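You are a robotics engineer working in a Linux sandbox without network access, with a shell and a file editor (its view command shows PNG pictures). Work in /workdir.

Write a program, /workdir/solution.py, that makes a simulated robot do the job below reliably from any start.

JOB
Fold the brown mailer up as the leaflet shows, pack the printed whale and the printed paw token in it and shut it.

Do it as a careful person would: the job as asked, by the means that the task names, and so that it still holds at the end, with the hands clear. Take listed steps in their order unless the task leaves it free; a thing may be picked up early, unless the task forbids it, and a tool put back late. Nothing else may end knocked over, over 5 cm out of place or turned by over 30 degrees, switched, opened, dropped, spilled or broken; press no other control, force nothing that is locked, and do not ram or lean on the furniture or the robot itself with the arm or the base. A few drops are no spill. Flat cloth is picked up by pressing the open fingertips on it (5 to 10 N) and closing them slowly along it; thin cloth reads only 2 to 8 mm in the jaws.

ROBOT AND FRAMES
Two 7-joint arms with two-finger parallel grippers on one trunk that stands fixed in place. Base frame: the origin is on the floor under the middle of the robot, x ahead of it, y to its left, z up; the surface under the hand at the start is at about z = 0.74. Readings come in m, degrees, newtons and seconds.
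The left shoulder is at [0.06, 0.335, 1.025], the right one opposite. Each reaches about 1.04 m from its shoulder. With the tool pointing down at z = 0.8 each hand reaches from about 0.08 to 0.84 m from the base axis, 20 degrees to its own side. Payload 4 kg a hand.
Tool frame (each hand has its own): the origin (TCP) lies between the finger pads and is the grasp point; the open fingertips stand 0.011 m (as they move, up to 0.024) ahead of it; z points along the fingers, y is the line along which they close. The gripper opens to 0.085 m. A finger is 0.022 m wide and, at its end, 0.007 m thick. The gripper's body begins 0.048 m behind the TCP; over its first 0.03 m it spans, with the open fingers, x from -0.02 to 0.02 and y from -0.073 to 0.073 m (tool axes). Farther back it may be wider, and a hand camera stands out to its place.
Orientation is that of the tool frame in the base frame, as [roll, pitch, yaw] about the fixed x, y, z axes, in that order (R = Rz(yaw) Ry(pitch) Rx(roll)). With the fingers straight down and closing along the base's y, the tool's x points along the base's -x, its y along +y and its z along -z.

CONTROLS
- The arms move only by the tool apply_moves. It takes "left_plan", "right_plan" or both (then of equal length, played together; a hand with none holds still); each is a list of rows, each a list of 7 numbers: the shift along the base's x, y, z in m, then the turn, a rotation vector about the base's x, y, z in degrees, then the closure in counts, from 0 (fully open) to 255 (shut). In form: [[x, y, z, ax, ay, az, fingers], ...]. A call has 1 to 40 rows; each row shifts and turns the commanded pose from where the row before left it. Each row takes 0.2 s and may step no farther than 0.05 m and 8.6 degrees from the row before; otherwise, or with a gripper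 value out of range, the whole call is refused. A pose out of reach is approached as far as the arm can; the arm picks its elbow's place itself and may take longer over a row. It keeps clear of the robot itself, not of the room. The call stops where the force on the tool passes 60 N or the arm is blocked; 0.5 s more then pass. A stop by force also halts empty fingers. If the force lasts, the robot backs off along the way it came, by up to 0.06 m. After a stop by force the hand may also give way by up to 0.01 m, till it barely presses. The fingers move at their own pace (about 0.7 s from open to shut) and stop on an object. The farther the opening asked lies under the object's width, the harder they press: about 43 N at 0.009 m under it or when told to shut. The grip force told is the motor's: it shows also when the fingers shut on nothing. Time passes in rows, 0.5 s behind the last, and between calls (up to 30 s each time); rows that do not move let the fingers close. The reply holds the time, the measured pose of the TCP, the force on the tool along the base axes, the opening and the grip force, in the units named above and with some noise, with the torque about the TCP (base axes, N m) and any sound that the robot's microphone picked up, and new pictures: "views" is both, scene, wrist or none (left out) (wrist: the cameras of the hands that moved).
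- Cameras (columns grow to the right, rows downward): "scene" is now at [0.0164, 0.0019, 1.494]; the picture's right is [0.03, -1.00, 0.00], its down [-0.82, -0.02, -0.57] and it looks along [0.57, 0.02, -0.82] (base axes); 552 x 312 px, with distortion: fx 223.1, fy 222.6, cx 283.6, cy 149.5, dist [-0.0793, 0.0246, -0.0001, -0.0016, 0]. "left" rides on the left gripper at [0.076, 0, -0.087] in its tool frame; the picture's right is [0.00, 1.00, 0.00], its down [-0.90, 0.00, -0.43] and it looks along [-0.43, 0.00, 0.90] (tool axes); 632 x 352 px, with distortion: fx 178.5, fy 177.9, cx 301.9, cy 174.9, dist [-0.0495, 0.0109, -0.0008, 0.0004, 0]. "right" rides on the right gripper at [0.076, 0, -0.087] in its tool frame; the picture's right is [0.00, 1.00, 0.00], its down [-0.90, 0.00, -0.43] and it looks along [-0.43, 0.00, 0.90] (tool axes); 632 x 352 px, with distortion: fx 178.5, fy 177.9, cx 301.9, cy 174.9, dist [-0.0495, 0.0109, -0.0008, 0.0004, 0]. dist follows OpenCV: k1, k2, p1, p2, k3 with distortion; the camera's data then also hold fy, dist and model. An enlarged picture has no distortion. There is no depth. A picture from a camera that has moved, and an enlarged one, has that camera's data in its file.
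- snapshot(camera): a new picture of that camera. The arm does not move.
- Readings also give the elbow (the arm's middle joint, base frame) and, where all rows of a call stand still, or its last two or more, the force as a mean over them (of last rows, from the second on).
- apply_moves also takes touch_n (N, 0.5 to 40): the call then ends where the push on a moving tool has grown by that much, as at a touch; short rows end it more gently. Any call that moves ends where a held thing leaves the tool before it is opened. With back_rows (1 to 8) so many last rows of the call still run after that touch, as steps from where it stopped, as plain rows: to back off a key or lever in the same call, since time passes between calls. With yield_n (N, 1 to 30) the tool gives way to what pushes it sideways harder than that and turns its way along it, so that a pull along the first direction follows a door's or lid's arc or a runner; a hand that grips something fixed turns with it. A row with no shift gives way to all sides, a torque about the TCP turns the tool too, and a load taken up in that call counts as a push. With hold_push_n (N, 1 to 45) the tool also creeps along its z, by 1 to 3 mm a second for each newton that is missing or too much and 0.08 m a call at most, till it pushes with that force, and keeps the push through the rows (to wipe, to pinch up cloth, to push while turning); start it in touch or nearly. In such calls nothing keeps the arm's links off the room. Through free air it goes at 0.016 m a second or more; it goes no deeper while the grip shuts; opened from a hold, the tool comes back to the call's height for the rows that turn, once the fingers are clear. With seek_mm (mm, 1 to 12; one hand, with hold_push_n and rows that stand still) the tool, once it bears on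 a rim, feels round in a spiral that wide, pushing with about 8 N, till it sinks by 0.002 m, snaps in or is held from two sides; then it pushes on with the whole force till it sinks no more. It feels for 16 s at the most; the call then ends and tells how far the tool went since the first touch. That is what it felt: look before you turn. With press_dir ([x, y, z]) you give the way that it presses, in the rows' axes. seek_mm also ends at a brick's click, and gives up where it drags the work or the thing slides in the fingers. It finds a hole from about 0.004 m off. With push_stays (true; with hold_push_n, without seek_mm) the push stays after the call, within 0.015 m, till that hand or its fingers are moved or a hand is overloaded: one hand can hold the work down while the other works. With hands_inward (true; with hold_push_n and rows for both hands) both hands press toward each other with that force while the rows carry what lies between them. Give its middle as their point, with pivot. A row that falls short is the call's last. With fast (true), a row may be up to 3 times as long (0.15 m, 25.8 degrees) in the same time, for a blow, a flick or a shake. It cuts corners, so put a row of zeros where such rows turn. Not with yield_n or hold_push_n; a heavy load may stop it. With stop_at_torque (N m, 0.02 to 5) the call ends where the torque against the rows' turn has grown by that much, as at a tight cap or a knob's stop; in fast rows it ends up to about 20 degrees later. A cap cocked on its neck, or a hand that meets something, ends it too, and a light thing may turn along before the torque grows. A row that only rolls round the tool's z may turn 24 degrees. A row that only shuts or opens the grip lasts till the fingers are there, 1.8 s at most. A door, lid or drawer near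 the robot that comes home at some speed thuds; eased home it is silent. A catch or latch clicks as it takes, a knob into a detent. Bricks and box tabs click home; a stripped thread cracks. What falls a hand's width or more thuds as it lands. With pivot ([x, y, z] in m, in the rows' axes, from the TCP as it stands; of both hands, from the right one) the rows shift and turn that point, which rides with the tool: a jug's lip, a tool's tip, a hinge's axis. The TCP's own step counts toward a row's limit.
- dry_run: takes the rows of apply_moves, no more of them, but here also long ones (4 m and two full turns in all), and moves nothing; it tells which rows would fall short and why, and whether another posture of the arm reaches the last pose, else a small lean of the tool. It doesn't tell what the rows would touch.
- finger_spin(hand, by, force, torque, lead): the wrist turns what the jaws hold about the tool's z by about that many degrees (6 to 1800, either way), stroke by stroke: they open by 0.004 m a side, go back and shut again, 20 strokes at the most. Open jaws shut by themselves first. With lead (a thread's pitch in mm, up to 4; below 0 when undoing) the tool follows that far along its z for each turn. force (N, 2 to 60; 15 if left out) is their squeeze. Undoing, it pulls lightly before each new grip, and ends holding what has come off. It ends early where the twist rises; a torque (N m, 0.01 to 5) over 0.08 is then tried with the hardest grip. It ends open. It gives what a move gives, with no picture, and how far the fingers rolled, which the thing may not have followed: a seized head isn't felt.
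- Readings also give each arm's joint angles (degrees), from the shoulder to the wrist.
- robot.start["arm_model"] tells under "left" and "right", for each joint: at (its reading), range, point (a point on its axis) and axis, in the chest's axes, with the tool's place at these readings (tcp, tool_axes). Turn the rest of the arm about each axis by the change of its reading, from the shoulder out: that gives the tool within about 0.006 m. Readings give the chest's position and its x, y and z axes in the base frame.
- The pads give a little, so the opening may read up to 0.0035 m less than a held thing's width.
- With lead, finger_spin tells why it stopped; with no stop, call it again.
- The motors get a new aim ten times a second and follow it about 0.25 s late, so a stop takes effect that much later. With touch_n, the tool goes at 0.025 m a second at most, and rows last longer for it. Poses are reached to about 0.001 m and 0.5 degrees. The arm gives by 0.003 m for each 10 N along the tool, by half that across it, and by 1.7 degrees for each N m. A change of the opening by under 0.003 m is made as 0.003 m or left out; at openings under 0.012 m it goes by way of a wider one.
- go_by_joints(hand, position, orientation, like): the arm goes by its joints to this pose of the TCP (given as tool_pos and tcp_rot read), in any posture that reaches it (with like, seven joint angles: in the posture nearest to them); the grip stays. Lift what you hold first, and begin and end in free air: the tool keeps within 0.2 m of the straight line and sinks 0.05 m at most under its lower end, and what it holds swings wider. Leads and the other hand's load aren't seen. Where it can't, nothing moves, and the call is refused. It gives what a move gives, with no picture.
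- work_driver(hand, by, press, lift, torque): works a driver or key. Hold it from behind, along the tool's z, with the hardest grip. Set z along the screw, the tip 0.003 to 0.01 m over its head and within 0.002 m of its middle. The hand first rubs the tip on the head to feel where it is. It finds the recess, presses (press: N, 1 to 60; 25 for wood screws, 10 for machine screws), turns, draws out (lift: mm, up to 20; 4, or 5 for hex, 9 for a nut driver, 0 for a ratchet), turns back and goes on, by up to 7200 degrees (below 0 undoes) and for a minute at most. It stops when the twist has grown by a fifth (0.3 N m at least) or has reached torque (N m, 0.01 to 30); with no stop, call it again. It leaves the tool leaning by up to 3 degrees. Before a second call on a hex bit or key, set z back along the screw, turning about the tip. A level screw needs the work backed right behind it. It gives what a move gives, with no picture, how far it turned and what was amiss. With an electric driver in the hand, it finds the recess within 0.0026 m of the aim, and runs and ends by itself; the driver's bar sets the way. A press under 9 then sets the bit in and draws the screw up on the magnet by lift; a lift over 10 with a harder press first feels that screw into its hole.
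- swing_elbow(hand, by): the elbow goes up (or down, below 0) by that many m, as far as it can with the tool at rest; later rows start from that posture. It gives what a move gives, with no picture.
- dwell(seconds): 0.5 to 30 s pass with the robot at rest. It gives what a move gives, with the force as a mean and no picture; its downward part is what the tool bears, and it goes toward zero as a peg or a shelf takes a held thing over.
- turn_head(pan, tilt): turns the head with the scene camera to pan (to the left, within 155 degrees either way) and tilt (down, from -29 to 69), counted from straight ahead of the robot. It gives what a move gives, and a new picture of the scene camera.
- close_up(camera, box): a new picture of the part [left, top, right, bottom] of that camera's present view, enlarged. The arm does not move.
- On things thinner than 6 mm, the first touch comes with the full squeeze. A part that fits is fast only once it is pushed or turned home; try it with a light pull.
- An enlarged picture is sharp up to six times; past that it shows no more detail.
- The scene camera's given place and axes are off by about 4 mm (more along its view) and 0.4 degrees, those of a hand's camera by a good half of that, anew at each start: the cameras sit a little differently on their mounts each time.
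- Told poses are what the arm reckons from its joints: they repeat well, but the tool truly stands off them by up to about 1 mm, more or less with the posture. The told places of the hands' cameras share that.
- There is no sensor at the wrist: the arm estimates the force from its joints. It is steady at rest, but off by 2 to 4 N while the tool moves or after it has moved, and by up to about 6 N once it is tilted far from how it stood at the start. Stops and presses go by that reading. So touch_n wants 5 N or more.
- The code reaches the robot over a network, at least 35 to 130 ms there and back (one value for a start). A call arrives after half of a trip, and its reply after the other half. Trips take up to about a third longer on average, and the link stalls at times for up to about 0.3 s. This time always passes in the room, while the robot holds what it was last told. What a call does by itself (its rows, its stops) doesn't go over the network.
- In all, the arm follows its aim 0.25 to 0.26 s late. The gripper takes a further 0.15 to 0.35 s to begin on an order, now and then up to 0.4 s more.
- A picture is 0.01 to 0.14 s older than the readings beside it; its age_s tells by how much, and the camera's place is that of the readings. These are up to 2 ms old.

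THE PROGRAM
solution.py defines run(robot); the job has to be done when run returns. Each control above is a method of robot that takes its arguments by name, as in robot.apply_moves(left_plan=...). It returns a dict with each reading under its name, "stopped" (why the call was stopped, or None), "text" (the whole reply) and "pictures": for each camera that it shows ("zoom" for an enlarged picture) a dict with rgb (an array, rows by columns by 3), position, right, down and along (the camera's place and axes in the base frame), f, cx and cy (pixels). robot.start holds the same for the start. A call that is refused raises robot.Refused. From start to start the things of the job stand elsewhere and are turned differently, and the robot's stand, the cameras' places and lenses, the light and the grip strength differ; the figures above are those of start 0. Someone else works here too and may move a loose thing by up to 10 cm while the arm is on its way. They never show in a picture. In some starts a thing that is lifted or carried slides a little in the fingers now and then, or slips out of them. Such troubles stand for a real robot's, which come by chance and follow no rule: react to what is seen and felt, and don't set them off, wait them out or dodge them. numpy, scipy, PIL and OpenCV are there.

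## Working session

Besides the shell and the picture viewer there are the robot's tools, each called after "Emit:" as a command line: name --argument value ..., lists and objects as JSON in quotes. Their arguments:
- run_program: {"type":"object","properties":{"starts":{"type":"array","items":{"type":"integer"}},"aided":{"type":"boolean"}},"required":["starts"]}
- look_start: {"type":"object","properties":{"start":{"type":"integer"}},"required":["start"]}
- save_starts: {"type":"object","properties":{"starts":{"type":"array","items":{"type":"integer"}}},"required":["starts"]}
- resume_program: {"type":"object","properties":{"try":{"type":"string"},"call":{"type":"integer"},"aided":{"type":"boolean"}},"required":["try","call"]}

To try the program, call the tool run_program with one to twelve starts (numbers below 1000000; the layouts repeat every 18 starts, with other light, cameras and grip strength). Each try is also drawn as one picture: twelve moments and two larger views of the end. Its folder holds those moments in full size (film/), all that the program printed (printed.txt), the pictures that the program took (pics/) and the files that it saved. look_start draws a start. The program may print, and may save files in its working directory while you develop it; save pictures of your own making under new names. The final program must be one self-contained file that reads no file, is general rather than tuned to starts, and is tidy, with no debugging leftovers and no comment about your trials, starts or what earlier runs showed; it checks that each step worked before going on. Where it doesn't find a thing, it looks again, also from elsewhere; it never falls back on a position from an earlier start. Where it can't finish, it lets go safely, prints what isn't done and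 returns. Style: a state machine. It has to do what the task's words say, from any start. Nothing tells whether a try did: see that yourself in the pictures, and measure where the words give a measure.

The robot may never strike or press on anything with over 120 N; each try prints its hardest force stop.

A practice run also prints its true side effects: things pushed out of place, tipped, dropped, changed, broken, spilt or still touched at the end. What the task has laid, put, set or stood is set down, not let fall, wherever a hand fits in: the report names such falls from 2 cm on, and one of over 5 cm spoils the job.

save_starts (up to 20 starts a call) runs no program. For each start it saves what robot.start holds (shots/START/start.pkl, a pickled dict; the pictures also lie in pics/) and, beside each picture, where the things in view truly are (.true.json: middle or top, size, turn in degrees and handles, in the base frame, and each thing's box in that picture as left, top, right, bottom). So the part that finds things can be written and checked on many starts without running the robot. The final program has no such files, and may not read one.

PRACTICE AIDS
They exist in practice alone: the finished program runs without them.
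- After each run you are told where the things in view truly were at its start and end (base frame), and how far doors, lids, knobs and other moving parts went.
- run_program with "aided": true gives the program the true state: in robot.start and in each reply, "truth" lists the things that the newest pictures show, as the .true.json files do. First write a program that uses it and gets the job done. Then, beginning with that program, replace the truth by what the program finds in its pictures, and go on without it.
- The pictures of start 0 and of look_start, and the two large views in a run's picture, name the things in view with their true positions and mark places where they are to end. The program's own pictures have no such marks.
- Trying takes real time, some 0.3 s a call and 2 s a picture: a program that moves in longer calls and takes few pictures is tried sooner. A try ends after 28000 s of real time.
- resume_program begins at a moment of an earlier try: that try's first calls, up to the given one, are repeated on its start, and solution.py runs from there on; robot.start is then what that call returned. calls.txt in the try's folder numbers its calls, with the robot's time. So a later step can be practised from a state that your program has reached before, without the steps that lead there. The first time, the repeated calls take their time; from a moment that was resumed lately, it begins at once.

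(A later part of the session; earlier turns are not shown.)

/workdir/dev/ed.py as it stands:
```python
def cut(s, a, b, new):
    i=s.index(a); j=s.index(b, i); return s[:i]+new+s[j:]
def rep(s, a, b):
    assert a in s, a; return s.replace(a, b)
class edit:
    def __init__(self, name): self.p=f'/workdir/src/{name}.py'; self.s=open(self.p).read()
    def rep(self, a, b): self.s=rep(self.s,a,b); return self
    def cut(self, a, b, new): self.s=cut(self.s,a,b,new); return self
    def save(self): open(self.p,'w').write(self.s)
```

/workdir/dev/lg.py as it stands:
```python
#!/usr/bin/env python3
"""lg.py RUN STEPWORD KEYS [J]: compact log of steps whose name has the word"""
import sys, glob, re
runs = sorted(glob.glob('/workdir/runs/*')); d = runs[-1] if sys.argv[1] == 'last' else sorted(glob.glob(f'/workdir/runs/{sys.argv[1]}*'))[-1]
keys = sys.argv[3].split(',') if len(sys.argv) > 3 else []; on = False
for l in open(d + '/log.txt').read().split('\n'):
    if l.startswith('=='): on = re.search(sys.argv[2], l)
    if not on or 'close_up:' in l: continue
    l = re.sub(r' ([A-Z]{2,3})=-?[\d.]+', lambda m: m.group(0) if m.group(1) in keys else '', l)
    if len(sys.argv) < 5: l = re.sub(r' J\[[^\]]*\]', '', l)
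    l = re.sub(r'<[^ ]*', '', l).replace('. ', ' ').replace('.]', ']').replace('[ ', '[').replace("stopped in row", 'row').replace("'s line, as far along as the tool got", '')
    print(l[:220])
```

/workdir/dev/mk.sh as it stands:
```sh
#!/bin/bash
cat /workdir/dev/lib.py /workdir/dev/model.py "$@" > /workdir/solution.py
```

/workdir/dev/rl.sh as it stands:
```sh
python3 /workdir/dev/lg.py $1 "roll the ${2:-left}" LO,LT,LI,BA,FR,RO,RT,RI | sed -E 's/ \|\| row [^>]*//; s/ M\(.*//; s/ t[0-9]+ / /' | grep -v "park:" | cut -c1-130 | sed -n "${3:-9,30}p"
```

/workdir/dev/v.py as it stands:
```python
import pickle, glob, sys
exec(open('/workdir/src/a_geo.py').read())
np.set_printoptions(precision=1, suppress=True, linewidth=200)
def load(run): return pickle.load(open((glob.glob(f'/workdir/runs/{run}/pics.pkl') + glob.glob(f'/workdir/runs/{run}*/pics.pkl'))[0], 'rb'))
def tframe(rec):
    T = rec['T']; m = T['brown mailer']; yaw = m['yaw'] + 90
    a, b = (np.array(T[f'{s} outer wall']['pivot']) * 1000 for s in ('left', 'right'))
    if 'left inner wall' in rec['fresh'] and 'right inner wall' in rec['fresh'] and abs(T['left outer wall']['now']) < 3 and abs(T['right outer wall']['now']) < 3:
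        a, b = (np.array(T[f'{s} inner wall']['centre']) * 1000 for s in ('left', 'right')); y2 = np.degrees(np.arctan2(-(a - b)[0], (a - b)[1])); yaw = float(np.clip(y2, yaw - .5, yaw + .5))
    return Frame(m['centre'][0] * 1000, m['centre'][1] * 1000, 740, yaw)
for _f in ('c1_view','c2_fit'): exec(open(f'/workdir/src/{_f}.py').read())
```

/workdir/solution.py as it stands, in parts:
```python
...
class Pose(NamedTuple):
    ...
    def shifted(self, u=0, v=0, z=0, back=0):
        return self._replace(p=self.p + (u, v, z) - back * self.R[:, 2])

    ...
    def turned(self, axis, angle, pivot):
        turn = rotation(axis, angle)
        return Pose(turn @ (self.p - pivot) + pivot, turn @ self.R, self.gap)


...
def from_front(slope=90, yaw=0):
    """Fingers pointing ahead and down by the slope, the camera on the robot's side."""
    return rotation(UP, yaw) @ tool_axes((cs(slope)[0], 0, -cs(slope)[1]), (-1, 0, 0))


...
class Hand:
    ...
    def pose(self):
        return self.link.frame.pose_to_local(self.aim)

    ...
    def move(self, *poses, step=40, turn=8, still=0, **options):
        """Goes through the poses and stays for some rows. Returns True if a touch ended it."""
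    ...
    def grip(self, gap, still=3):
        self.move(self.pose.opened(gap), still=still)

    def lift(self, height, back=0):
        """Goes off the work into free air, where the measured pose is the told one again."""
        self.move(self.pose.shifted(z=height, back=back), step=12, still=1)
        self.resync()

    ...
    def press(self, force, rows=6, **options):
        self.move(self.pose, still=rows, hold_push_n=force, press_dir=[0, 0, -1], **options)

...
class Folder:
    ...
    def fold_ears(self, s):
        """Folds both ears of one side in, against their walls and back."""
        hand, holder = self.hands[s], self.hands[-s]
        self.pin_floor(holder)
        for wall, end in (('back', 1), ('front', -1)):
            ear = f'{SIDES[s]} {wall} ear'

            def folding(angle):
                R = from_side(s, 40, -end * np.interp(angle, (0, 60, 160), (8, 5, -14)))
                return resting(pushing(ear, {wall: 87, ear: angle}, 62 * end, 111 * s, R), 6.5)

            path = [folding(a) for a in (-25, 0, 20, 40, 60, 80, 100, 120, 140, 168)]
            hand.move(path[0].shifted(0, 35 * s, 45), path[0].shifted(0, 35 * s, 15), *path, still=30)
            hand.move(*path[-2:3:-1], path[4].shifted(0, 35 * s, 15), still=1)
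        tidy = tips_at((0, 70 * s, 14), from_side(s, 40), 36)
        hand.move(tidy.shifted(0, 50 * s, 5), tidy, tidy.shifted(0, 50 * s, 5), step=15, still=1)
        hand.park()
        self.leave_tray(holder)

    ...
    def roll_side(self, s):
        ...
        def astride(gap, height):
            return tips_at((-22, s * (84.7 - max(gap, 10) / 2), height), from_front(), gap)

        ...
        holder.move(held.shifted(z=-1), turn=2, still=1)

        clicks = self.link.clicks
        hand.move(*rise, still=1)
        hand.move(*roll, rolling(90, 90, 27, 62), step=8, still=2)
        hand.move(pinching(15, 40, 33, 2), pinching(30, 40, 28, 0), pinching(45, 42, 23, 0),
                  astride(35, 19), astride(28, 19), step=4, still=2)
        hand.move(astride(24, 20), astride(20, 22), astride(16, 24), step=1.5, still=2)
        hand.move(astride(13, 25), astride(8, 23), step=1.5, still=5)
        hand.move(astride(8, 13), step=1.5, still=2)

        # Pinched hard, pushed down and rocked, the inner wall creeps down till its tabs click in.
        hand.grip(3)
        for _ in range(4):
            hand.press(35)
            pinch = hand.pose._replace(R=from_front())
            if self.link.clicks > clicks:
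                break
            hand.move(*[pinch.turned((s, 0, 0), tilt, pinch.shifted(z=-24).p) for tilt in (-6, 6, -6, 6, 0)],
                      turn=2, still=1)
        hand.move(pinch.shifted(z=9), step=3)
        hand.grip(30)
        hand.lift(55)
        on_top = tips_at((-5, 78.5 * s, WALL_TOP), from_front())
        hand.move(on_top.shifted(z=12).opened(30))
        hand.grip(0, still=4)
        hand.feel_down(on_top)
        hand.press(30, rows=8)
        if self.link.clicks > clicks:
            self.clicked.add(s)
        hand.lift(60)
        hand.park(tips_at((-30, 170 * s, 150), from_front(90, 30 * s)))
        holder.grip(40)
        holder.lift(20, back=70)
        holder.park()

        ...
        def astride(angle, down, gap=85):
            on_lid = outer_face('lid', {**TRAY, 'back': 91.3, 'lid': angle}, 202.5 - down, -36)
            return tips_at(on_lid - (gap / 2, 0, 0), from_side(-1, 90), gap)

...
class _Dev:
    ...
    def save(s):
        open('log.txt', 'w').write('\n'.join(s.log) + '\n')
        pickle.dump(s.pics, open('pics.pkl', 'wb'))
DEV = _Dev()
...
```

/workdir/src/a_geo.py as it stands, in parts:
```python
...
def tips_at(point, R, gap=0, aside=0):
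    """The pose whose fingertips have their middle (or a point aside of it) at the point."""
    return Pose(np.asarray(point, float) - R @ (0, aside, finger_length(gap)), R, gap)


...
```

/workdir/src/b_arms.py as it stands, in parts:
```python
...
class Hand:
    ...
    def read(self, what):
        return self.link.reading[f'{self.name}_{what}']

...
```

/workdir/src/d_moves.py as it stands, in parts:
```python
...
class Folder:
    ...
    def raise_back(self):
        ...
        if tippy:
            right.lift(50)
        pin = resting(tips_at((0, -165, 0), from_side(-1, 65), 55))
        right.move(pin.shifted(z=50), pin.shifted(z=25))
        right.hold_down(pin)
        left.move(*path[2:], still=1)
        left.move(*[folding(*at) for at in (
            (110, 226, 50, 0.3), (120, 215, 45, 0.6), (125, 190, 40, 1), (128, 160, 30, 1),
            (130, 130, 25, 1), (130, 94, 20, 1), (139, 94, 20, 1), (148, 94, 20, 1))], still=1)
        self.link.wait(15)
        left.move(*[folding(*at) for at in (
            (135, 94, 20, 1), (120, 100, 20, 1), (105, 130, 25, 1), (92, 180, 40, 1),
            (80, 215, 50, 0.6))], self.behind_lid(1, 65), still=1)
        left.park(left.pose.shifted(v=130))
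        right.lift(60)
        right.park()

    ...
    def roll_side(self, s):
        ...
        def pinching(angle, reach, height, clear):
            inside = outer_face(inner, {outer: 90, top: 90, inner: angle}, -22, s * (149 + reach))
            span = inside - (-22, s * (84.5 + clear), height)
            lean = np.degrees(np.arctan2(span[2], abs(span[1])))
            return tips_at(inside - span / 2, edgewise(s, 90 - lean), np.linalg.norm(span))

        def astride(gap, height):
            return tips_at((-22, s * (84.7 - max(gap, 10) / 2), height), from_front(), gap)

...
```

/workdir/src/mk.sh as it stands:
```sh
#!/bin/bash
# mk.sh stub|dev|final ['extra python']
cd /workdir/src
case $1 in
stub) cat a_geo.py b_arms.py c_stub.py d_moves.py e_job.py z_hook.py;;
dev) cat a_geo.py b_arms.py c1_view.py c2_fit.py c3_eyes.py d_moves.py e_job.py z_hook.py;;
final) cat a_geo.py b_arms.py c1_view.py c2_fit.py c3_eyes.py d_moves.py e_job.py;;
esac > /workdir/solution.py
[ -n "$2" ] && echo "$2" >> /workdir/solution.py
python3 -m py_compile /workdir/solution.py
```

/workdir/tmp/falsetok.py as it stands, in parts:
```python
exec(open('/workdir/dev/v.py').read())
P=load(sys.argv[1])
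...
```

Emit:
resume_program --try "052_start9" --call 162 --aided true

```text
start 9: the program ran to its end; ended at 445 s after 40 calls; force stops 0; side effects: none; picture: runs/055_start9/film.png
truly, at the start (base frame, m): brown mailer middle [0.476, -0.149, 0.741], turned -66.0 degrees; printed whale middle [0.551, 0.257, 0.748], turned 123.0 degrees; brown mailer inside top [0.479, -0.147, 0.743], turned -66.0 degrees; printed paw token middle [0.509, -0.398, 0.748], turned -86.0 degrees; brown mailer left lid wing middle [0.58, -0.001, 0.741], turned to 0.0 degrees (shut 90.0, open 0.0); brown mailer left back ear middle [0.505, -0.025, 0.741], turned to 0.0 degrees (shut 90.0, open 0.0); brown mailer left inner wall middle [0.404, 0.014, 0.741], turned to -0.0 degrees (shut 90.0, open 0.0); brown mailer left wall top middle [0.417, -0.015, 0.741], turned to -0.0 degrees (shut 90.0, open 0.0); brown mailer right front ear middle [0.446, -0.273, 0.741], turned to -0.0 degrees (shut 90.0, open 0.0); brown mailer left outer wall middle [0.43, -0.046, 0.741], turned to -0.0 degrees (shut 90.0, open 0.0); brown mailer right wall top middle [0.535, -0.282, 0.741], turned to -0.0 degrees (shut 90.0, open 0.0); brown mailer right outer wall middle [0.521, -0.252, 0.741], turned to -0.0 degrees (shut 90.0, open 0.0); brown mailer lid middle [0.618, -0.086, 0.741], turned to -0.0 degrees (shut 90.0, open 0.0); brown mailer right inner wall middle [0.547, -0.312, 0.741], turned to -0.0 degrees (shut 90.0, open 0.0); brown mailer back wall middle [0.548, -0.117, 0.741], turned to -0.0 degrees (shut 90.0, open 0.0); brown mailer tuck flap middle [0.685, -0.057, 0.741], turned to -0.0 degrees (shut 90.0, open 0.0)
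truly, at the end (base frame, m): brown mailer middle [0.474, -0.014, 0.741], turned -90.0 degrees; printed whale middle [0.551, 0.257, 0.748], turned 123.0 degrees; brown mailer inside top [0.478, -0.014, 0.743], turned -90.0 degrees; printed paw token middle [0.509, -0.398, 0.748], turned -86.0 degrees; brown mailer right inner wall middle [0.473, -0.192, 0.743], turned to 0.4 degrees (shut 90.0, open 0.0); brown mailer right lid wing middle [0.525, -0.107, 0.848], turned to 0.1 degrees (shut 90.0, open 0.0); brown mailer left lid wing middle [0.525, 0.079, 0.848], turned to 0.1 degrees (shut 90.0, open 0.0); brown mailer right wall top middle [0.473, -0.16, 0.742], turned to -0.0 degrees (shut 90.0, open 0.0); shipping box middle [0.645, -0.419, 0.77], turned 89.0 degrees; brown mailer left wall top middle [0.474, 0.066, 0.8], turned to 94.1 degrees (shut 90.0, open 0.0); brown mailer right outer wall middle [0.474, -0.127, 0.742], turned to 0.8 degrees (shut 90.0, open 0.0); brown mailer left outer wall middle [0.474, 0.07, 0.771], turned to 89.5 degrees (shut 90.0, open 0.0); brown mailer right back ear middle [0.502, -0.093, 0.77], turned to 92.8 degrees (shut 90.0, open 0.0); brown mailer right front ear middle [0.446, -0.093, 0.77], turned to 92.7 degrees (shut 90.0, open 0.0); brown mailer left back ear middle [0.502, 0.066, 0.77], turned to 89.4 degrees (shut 90.0, open 0.0); brown mailer left front ear middle [0.446, 0.066, 0.77], turned to 89.4 degrees (shut 90.0, open 0.0)
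truly, parts that move: brown mailer left lid wing turns from 90 (shut) to 0 (open) degrees: 0 at the start, 0 to 0.1 on the way, 0.1 at the end; brown mailer left back ear turns from 90 (shut) to 0 (open) degrees: 0 at the start, 0 to 92.6 on the way, 89.4 at the end; brown mailer left inner wall turns from 90 (shut) to 0 (open) degrees: -0 at the start, -0 to 110.3 on the way, 85.2 at the end; brown mailer left wall top turns from 90 (shut) to 0 (open) degrees: -0 at the start, -0 to 94.1 on the way, 94.1 at the end; brown mailer right front ear turns from 90 (shut) to 0 (open) degrees: -0 at the start, -0 to 92.9 on the way, 92.7 at the end; brown mailer left outer wall turns from 90 (shut) to 0 (open) degrees: -0 at the start, -0 to 90.4 on the way, 89.5 at the end; brown mailer right wall top turns from 90 (shut) to 0 (open) degrees: -0 at the start, -0.4 to -0 on the way, -0 at the end; brown mailer right outer wall turns from 90 (shut) to 0 (open) degrees: -0 at the start, -0 to 9.6 on the way, 0.8 at the end
The mailer is folded, packed and shut.
real 154s
```

```bash
cd /workdir; dev/rl.sh last
```

```text
#15 roll_side:1113 L[-15 73 67] F[-1 1 2] w62.3 > FR=90 BA=80 LO=90 LT=74 LI=12
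#16 roll_side:1114 L[-22 71 43] F[1 -1 -1] w26.2 > FR=90 BA=81 LO=89 LT=83 LI=76
#17 roll_side:1116 L[-22 76 48] F[1 -2 -4] w16.7 > FR=90 BA=81 LO=89 LT=79 LI=90
#18 roll_side:1117 L[-22 79 48] F[0 -3 -3] w9.1 > FR=90 BA=81 LO=90 LT=70 LI=110
#19 roll_side:1118 L[-21 79 40] F[0 -2 6] w9.1 > FR=90 BA=81 LO=90 LT=73 LI=107
#20 grip:331 L[-21 79 40] F[1 -2 5] w9.1 > FR=90 BA=81 LO=90 LT=73 LI=107
#21 press:344 L[-20 79 27] F[-3 2 25] w9.1 > FR=90 BA=81 LO=90 LT=77 LI=103
#22 roll_side:1127 L[-19 79 27] F[-1 2 24] w9.1 || heard: click > FR=90 BA=88 LO=90 LT=82 LI=99
#23 press:344 L[-19 79 26] F[-4 4 36] w9.1 > FR=90 BA=88 LO=90 LT=82 LI=98
#24 roll_side:1129 L[-19 79 26] F[0 1 18] w9.1 > FR=90 BA=88 LO=90 LT=82 LI=98
#25 grip:331 L[-20 79 27] F[1 0 -1] w30.4 > FR=90 BA=88 LO=90 LT=81 LI=98
#26 lift:335 L[-22 80 72] F[0 0 -1] w30.4 > FR=90 BA=88 LO=90 LT=81 LI=98
#27 roll_side:1133 L[-5 78 98] F[-0 0 -2] w30.4 > FR=90 BA=88 LO=90 LT=81 LI=98
#28 grip:331 L[-5 78 98] F[-0 0 -2] w0.0 > FR=90 BA=88 LO=90 LT=81 LI=98
#29 feel_down:340 L[-6 78 92] F[0 1 -0] w0.0 > FR=90 BA=88 LO=90 LT=81 LI=98
#30 feel_down:341 L[-5 78 87] F[-1 0 1] w0.0> FR=90 BA=88 LO=90 LT=81 LI=98
#31 press:344 L[-6 76 85] F[-6 3 30] w0.0 > FR=90 BA=88 LO=90 LT=94 LI=85
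#32 lift:335 L[-6 78 130] F[1 0 -2] w0.0 > FR=90 BA=88 LO=90 LT=94 LI=85
#34 grip:331 R[-50 -41 58] F[-2 2 0] w39.9 > FR=90 BA=88 LO=90 LT=94 LI=85
#35 lift:335 R[-49 -76 139] F[-2 2 -1] w39.9 > FR=90 BA=88 LT=94
#40 roll the left wall ove: FR=90 BA=88 LO=90 LT=94 LI=85
```

```bash
cd /workdir; cat > tmp/e.py <<'E'
exec(open('/workdir/dev/ed.py').read())
edit('d_moves').rep("(130, 94, 20, 1), (139, 94, 20, 1), (148, 94, 20, 1))]","(130, 94, 20, 1), (140, 94, 20, 1), (150, 94, 20, 1), (161, 94, 20, 1))]").rep("            (135, 94, 20, 1), (120, 100","            (148, 94, 20, 1), (135, 94, 20, 1), (120, 100").rep("inner: angle}, -22, s * (149 + reach))","inner: angle}, -10, s * (149 + reach))").rep("span = inside - (-22,","span = inside - (-10,").rep("tips_at((-22, s * (84.7","tips_at((-10, s * (84.7").save()
E
python3 tmp/e.py; src/mk.sh dev "OPT.update(truth=1,tries=1,print=0); resumed(4,10,edge=331,folds={'front':84,'back':28,'floor':27})"; python3 dev/lg.py 052_start9 'raise the back' BA,FR,LI,TU | sed -E 's/ \|\| row [^>]*//; s/ t[0-9]+ / /' | cut -c1-130
```

```text
== raise the back wall
#77 hold_floor:914 R[21 -12 52] F[0 1 1] w0.0 > FR=84 BA=27 M(390,-24,764,-1,t27)
#78 feel_down:340 R[22 -12 33] F[-0 2 1] w0.0 > FR=84 BA=25 M(385,-24,750,-1,t10)
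#79 feel_down:341 R[21 -11 26] F[-1 1 3] w0.0> FR=84 BA=26 M(384,-24,741,-1,t0)
#80 press:344 R[21 -11 25] F[-2 -0 16] w0.0 > FR=84 BA=26 M(384,-24,741,-1,t0)
#81 raise_back:977 L[221 70 73] F[0 2 -1] w0.0 > FR=84 BA=26 M(384,-24,741,-1,t0)
#82 lift:335 R[21 -12 69] F[-1 2 1] w0.0 > FR=84 BA=26 M(384,-24,742,-1,t0)
#83 raise_back:981 R[-0 -173 50] F[0 3 -0] w54.7 > FR=84 BA=26 M(384,-24,742,-1,t0)
#84 feel_down:340 R[0 -173 32] F[-1 2 0] w54.7 > FR=84 BA=26 M(384,-24,742,-1,t0)
#85 feel_down:341 R[1 -173 26] F[-1 2 1] w54.7> FR=84 BA=26 M(384,-24,742,-1,t0)
#86 press:344 R[1 -173 24] F[-4 -2 34] w58.5 > FR=84 BA=26 M(384,-24,742,-1,t0)
#87 raise_back:983 L[31 70 190] F[2 1 -1] w0.0 > BA=95 LI=8 M(384,-24,747,-1,t3)
#88 raise_back:984 L[29 33 53] F[6 1 6] w0.0 > FR=84 BA=138 M(384,-24,741,-1,t0)
#89 wait:252 > FR=84 BA=140 M(384,-24,741,-1,t0)
#90 raise_back:988 L[142 70 168] F[-3 1 -1] w0.0 > FR=84 BA=82 M(384,-24,742,-1,t0)
#91 park:364 L[0 316 210] F[-0 -0 -1] w60.4 > FR=84 BA=82 M(384,-24,742,-1,t0)
#92 lift:335 R[1 -173 38] F[-2 3 -2] w54.3> FR=84 BA=82 M(384,-24,742,-1,t0)
#93 lift:335 R[0 -172 84] F[-1 1 -1] w54.0 > FR=84 BA=82 M(384,-24,742,-1,t0)
#94 park:364 R[1 -316 210] F[-0 3 -2] w60.0 > M(384,-24,742,-1,t0)
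#98 raise the back wall: FR=84 BA=82 M(384,-24,742,-1,t0) | err [0.5 -0 0 ] fit0.66
```

Emit:
resume_program --try "052_start9" --call 76 --aided true

```text
start 9: the program ran to its end; ended at 448 s after 124 calls; force stops 0; side effects: none; picture: runs/056_start9/film.png
truly, at the start (base frame, m): brown mailer middle [0.476, -0.149, 0.741], turned -66.0 degrees; printed whale middle [0.551, 0.257, 0.748], turned 123.0 degrees; brown mailer inside top [0.479, -0.147, 0.743], turned -66.0 degrees; printed paw token middle [0.509, -0.398, 0.748], turned -86.0 degrees; brown mailer left lid wing middle [0.58, -0.001, 0.741], turned to 0.0 degrees (shut 90.0, open 0.0); brown mailer left back ear middle [0.505, -0.025, 0.741], turned to 0.0 degrees (shut 90.0, open 0.0); brown mailer left inner wall middle [0.404, 0.014, 0.741], turned to -0.0 degrees (shut 90.0, open 0.0); brown mailer left wall top middle [0.417, -0.015, 0.741], turned to -0.0 degrees (shut 90.0, open 0.0); brown mailer right front ear middle [0.446, -0.273, 0.741], turned to -0.0 degrees (shut 90.0, open 0.0); brown mailer left outer wall middle [0.43, -0.046, 0.741], turned to -0.0 degrees (shut 90.0, open 0.0); brown mailer right wall top middle [0.535, -0.282, 0.741], turned to -0.0 degrees (shut 90.0, open 0.0); brown mailer right outer wall middle [0.521, -0.252, 0.741], turned to -0.0 degrees (shut 90.0, open 0.0); brown mailer lid middle [0.618, -0.086, 0.741], turned to -0.0 degrees (shut 90.0, open 0.0); brown mailer right inner wall middle [0.547, -0.312, 0.741], turned to -0.0 degrees (shut 90.0, open 0.0); brown mailer back wall middle [0.548, -0.117, 0.741], turned to -0.0 degrees (shut 90.0, open 0.0); brown mailer tuck flap middle [0.685, -0.057, 0.741],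 turned to -0.0 degrees (shut 90.0, open 0.0)
truly, at the end (base frame, m): brown mailer middle [0.473, -0.028, 0.741], turned -89.0 degrees; printed whale middle [0.551, 0.257, 0.748], turned 123.0 degrees; brown mailer inside top [0.477, -0.028, 0.743], turned -89.0 degrees; printed paw token middle [0.509, -0.398, 0.748], turned -86.0 degrees; brown mailer right inner wall middle [0.476, -0.206, 0.743], turned to 0.4 degrees (shut 90.0, open 0.0); brown mailer right lid wing middle [0.525, -0.121, 0.848], turned to 0.1 degrees (shut 90.0, open 0.0); brown mailer left lid wing middle [0.522, 0.066, 0.848], turned to 0.1 degrees (shut 90.0, open 0.0); shipping box middle [0.645, -0.419, 0.77], turned 89.0 degrees; brown mailer right wall top middle [0.475, -0.174, 0.742], turned to 0.6 degrees (shut 90.0, open 0.0); brown mailer left wall top middle [0.472, 0.052, 0.8], turned to 94.1 degrees (shut 90.0, open 0.0); brown mailer right outer wall middle [0.475, -0.141, 0.742], turned to 0.8 degrees (shut 90.0, open 0.0); brown mailer left outer wall middle [0.472, 0.055, 0.771], turned to 89.5 degrees (shut 90.0, open 0.0); brown mailer right back ear middle [0.503, -0.107, 0.77], turned to 92.0 degrees (shut 90.0, open 0.0); brown mailer right front ear middle [0.447, -0.108, 0.77], turned to 92.8 degrees (shut 90.0, open 0.0); brown mailer left front ear middle [0.444, 0.051, 0.77], turned to 89.4 degrees (shut 90.0, open 0.0); brown mailer left back ear middle [0.5, 0.052, 0.77], turned to 89.4 degrees (shut 90.0, open 0.0)
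truly, parts that move: brown mailer left lid wing turns from 90 (shut) to 0 (open) degrees: 0 at the start, 0 to 0.1 on the way, 0.1 at the end; brown mailer left back ear turns from 90 (shut) to 0 (open) degrees: 0 at the start, -27.6 to 157.3 on the way, 89.4 at the end; brown mailer left inner wall turns from 90 (shut) to 0 (open) degrees: -0 at the start, -0 to 108.8 on the way, 85.2 at the end; brown mailer left wall top turns from 90 (shut) to 0 (open) degrees: -0 at the start, -0 to 97.8 on the way, 94.1 at the end; brown mailer right front ear turns from 90 (shut) to 0 (open) degrees: -0 at the start, -13.4 to 158 on the way, 92.8 at the end; brown mailer left outer wall turns from 90 (shut) to 0 (open) degrees: -0 at the start, -0 to 90.5 on the way, 89.5 at the end; brown mailer right wall top turns from 90 (shut) to 0 (open) degrees: -0 at the start, -0.4 to 0.6 on the way, 0.6 at the end; brown mailer right outer wall turns from 90 (shut) to 0 (open) degrees: -0 at the start, -0 to 9.3 on the way, 0.8 at the end
The mailer is folded, packed and shut.
real 431s
```

```bash
cd /workdir; python3 dev/lg.py last 'raise the back' BA,FR,LI,TU | sed -E 's/ \|\| row [^>]*//; s/ t[0-9]+ / /' | cut -c1-130; python3 dev/sum.py $(ls runs | tail -1); dev/rl.sh last left 9,22
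```

```text
== raise the back wall
#8 hold_floor:949 R[23 -12 53] F[-0 1 -0] w0.0 > FR=84 BA=27 M(390,-24,764,-1,t27)
#9 feel_down:340 R[22 -12 34] F[-1 1 0] w0.0 > FR=84 BA=25 M(385,-24,749,-1,t9)
#10 feel_down:341 R[22 -12 26] F[-1 1 3] w0.0> FR=84 BA=25 M(384,-24,741,-1,t0)
#11 press:344 R[22 -12 24] F[-3 -2 15] w0.0 > FR=84 BA=25 M(384,-24,741,-1,t0)
#12 raise_back:1012 L[222 70 71] F[-0 2 -1] w0.0 > FR=84 BA=25 M(384,-24,741,-1,t0)
#13 lift:335 R[23 -11 68] F[1 1 2] w0.0 > FR=84 BA=25 M(384,-24,742,-1,t0)
#14 raise_back:1016 R[-0 -173 50] F[-1 1 -1] w54.7 > FR=84 BA=25 M(384,-24,742,-1,t0)
#15 feel_down:340 R[0 -173 32] F[0 3 -0] w54.7 > FR=84 BA=25 M(384,-24,742,-1,t0)
#16 feel_down:341 R[0 -173 25] F[-0 3 1] w54.7> FR=84 BA=25 M(384,-24,742,-1,t0)
#17 press:344 R[0 -173 24] F[-3 -1 35] w58.1 > FR=84 BA=25 M(384,-24,742,-1,t0)
#18 raise_back:1018 L[32 70 190] F[0 2 -0] w0.0 > BA=93 LI=8 M(384,-24,745,-1,t3)
#19 raise_back:1019 L[24 33 50] F[7 2 18] w0.0 > FR=84 BA=140 M(384,-24,741,-1,t0)
#20 wait:252 > FR=84 BA=148 M(384,-24,741,-1,t0)
#21 raise_back:1023 L[142 70 168] F[-2 1 -0] w0.0 > FR=84 BA=88 M(384,-24,742,-1,t0)
#22 park:364 L[0 315 210] F[-1 0 -1] w60.4 > FR=84 BA=88 M(384,-24,742,-1,t0)
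#23 lift:335 R[0 -173 36] F[-0 2 -1] w54.0> FR=84 BA=88 M(384,-24,742,-1,t0)
#24 lift:335 R[-1 -173 84] F[-1 2 -1] w54.0 > FR=84 BA=88 M(384,-24,742,-1,t0)
#25 park:364 R[1 -316 209] F[0 3 0] w60.0 > M(384,-24,742,-1,t0)
#29 raise the back wall: FR=84 BA=88 M(384,-24,742,-1,t0) | err [4.2 4.4 -0 ] RFE-6 RBE+9 LBE+14 whale!9 fit0.28
===== 056_start9
7 : M(390,-24,764,-1,t27) err [-1.1 4.1 0.1] whale!9 f47
29 raise back wall: FR=84 BA=88 LBE=-12 RBE=-12 M384,-24,-1 err [ 4.2 4.4 -0. ] RFE-6 RBE+9 LBE+14 whale!9 f28
41 slide mailer back: BA=82 M473,-27,1 err [ 3.5 5.1 -0. ] RW-4 LW-4 TU+6 whale!9 f28
60 fold left ears in: FR=75 BA=74 LFE=92 LBE=92 M473,-27,1 err [3.5 5.6 0. ] RW-5 LW-4 whale!9 f39
79 fold right ears in: RFE=93 RBE=92 M472,-27,1 err [ 4.2 5. -0.1] TU-5 whale!9 f44
93 square back wall: BA=88 M472,-26,1 err [ 4.3 3.8 -0.1] TU+5 whale!9 f41
124 roll left wall ove: FR=90 LBE=89 LO=90 LT=94 LI=85 M473,-28,1 err [ 3.7 4.2 -0. ] whale!9 f43
#101 roll_side:1113 L[-14 74 65] F[-0 1 1] w62.7 > FR=90 BA=86 LO=90 LT=77 LI=12
#102 roll_side:1114 L[-10 71 41] F[0 -2 -1] w28.5 > FR=90 BA=86 LO=89 LT=98 LI=59
#103 roll_side:1116 L[-9 76 46] F[-0 -4 -4] w14.8 > FR=90 BA=86 LO=89 LT=74 LI=98
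#104 roll_side:1117 L[-9 79 46] F[-1 -3 -2] w9.1 > FR=90 BA=86 LO=90 LT=71 LI=109
#105 roll_side:1118 L[-9 79 45] F[-3 1 16] w9.1 > FR=90 BA=86 LO=90 LT=72 LI=108
#106 grip:331 L[-9 79 45] F[-4 1 16] w9.1 > FR=90 BA=86 LO=90 LT=73 LI=107
#107 press:344 L[-7 79 27] F[-2 2 23] w9.1 || heard: click > FR=90 BA=88 LO=90 LT=85 LI=96
#108 roll_side:1129 L[-7 79 27] F[2 -1 7] w9.1 > FR=90 BA=88 LO=90 LT=85 LI=96
#109 grip:331 L[-7 79 27] F[0 1 1] w30.4 > FR=90 BA=88 LO=90 LT=85 LI=95
#110 lift:335 L[-9 80 79] F[1 0 -2] w30.4 > FR=90 BA=88 LO=90 LT=85 LI=95
#111 roll_side:1133 L[-5 78 98] F[-1 1 -2] w30.4 > FR=90 BA=88 LO=90 LT=85 LI=95
#112 grip:331 L[-5 78 98] F[-1 1 -2] w0.0 > FR=90 BA=88 LO=90 LT=85 LI=95
#113 feel_down:340 L[-5 78 92] F[-0 0 1] w0.0 > FR=90 BA=88 LO=90 LT=85 LI=95
#114 feel_down:341 L[-4 77 86] F[-0 1 0] w0.0> FR=90 BA=89 LO=90 LT=85 LI=94
```

```bash
cd /workdir; cat > tmp/e.py <<'E'
exec(open('/workdir/dev/ed.py').read())
edit('d_moves').cut('''        hand.move(astride(13, 25), astride(8, 23)''','''        hand.grip(30)
        hand.lift(55)''','''
        # Pinched hard, pushed down and rocked, the inner wall creeps down till its tabs click in.
        for _ in range(3):
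            hand.move(astride(13, 25), astride(8, 23), step=1.5, still=5)
            hand.move(astride(8, 13), step=1.5, still=2)
            hand.grip(3)
            for _ in range(2):
                hand.press(35)
                pinch = hand.pose._replace(R=from_front())
                if self.link.clicks == clicks:
                    hand.move(*[pinch.turned((s, 0, 0), tilt, pinch.shifted(z=-24).p)
                                for tilt in (-6, 6, -6, 6, 0)], turn=2, still=1)
                if self.link.clicks > clicks:
                    break
            hand.move(pinch.shifted(z=9), step=3)
            if self.link.clicks > clicks:
                break
            hand.grip(13)
''').rep("for a in (-25, 0, 20, 40, 60, 80, 100, 120, 140, 168)]","for a in (-32, 0, 20, 40, 60, 80, 100, 120, 140, 168)]").save()
edit('z_hook').rep('''        pickle.dump(s.pics, open('pics.pkl', 'wb'))''','''        for r in s.pics:
            r['pic'] = {**r['pic'], 'rgb': cv2.imencode('.jpg', r['pic']['rgb'], [cv2.IMWRITE_JPEG_QUALITY, 98, cv2.IMWRITE_JPEG_SAMPLING_FACTOR, cv2.IMWRITE_JPEG_SAMPLING_FACTOR_444])[1]}
        pickle.dump(s.pics, open('pics.pkl', 'wb'))''').save()
s=open('/workdir/dev/v.py').read()
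s=s.replace("def load(run): return pickle","def load(run):\n    P = _load(run)\n    for r in P:\n        if r['pic']['rgb'].ndim < 3: r['pic']['rgb'] = cv2.imdecode(r['pic']['rgb'], 1)\n    return P\ndef _load(run): return pickle")
open('/workdir/dev/v.py','w').write(s)
E
python3 tmp/e.py; python3 -c "
import cv2,numpy as np; print(cv2.__version__, cv2.imencode('.jpg', np.zeros((8,8,3),np.uint8), [cv2.IMWRITE_JPEG_QUALITY, 98, cv2.IMWRITE_JPEG_SAMPLING_FACTOR, cv2.IMWRITE_JPEG_SAMPLING_FACTOR_444])[1].shape)"; src/mk.sh dev "OPT.update(truth=0, tries=3, print=0)"; python3 -m pyflakes solution.py 2>/dev/null | head
```

```text
4.12.0 (630,)
```

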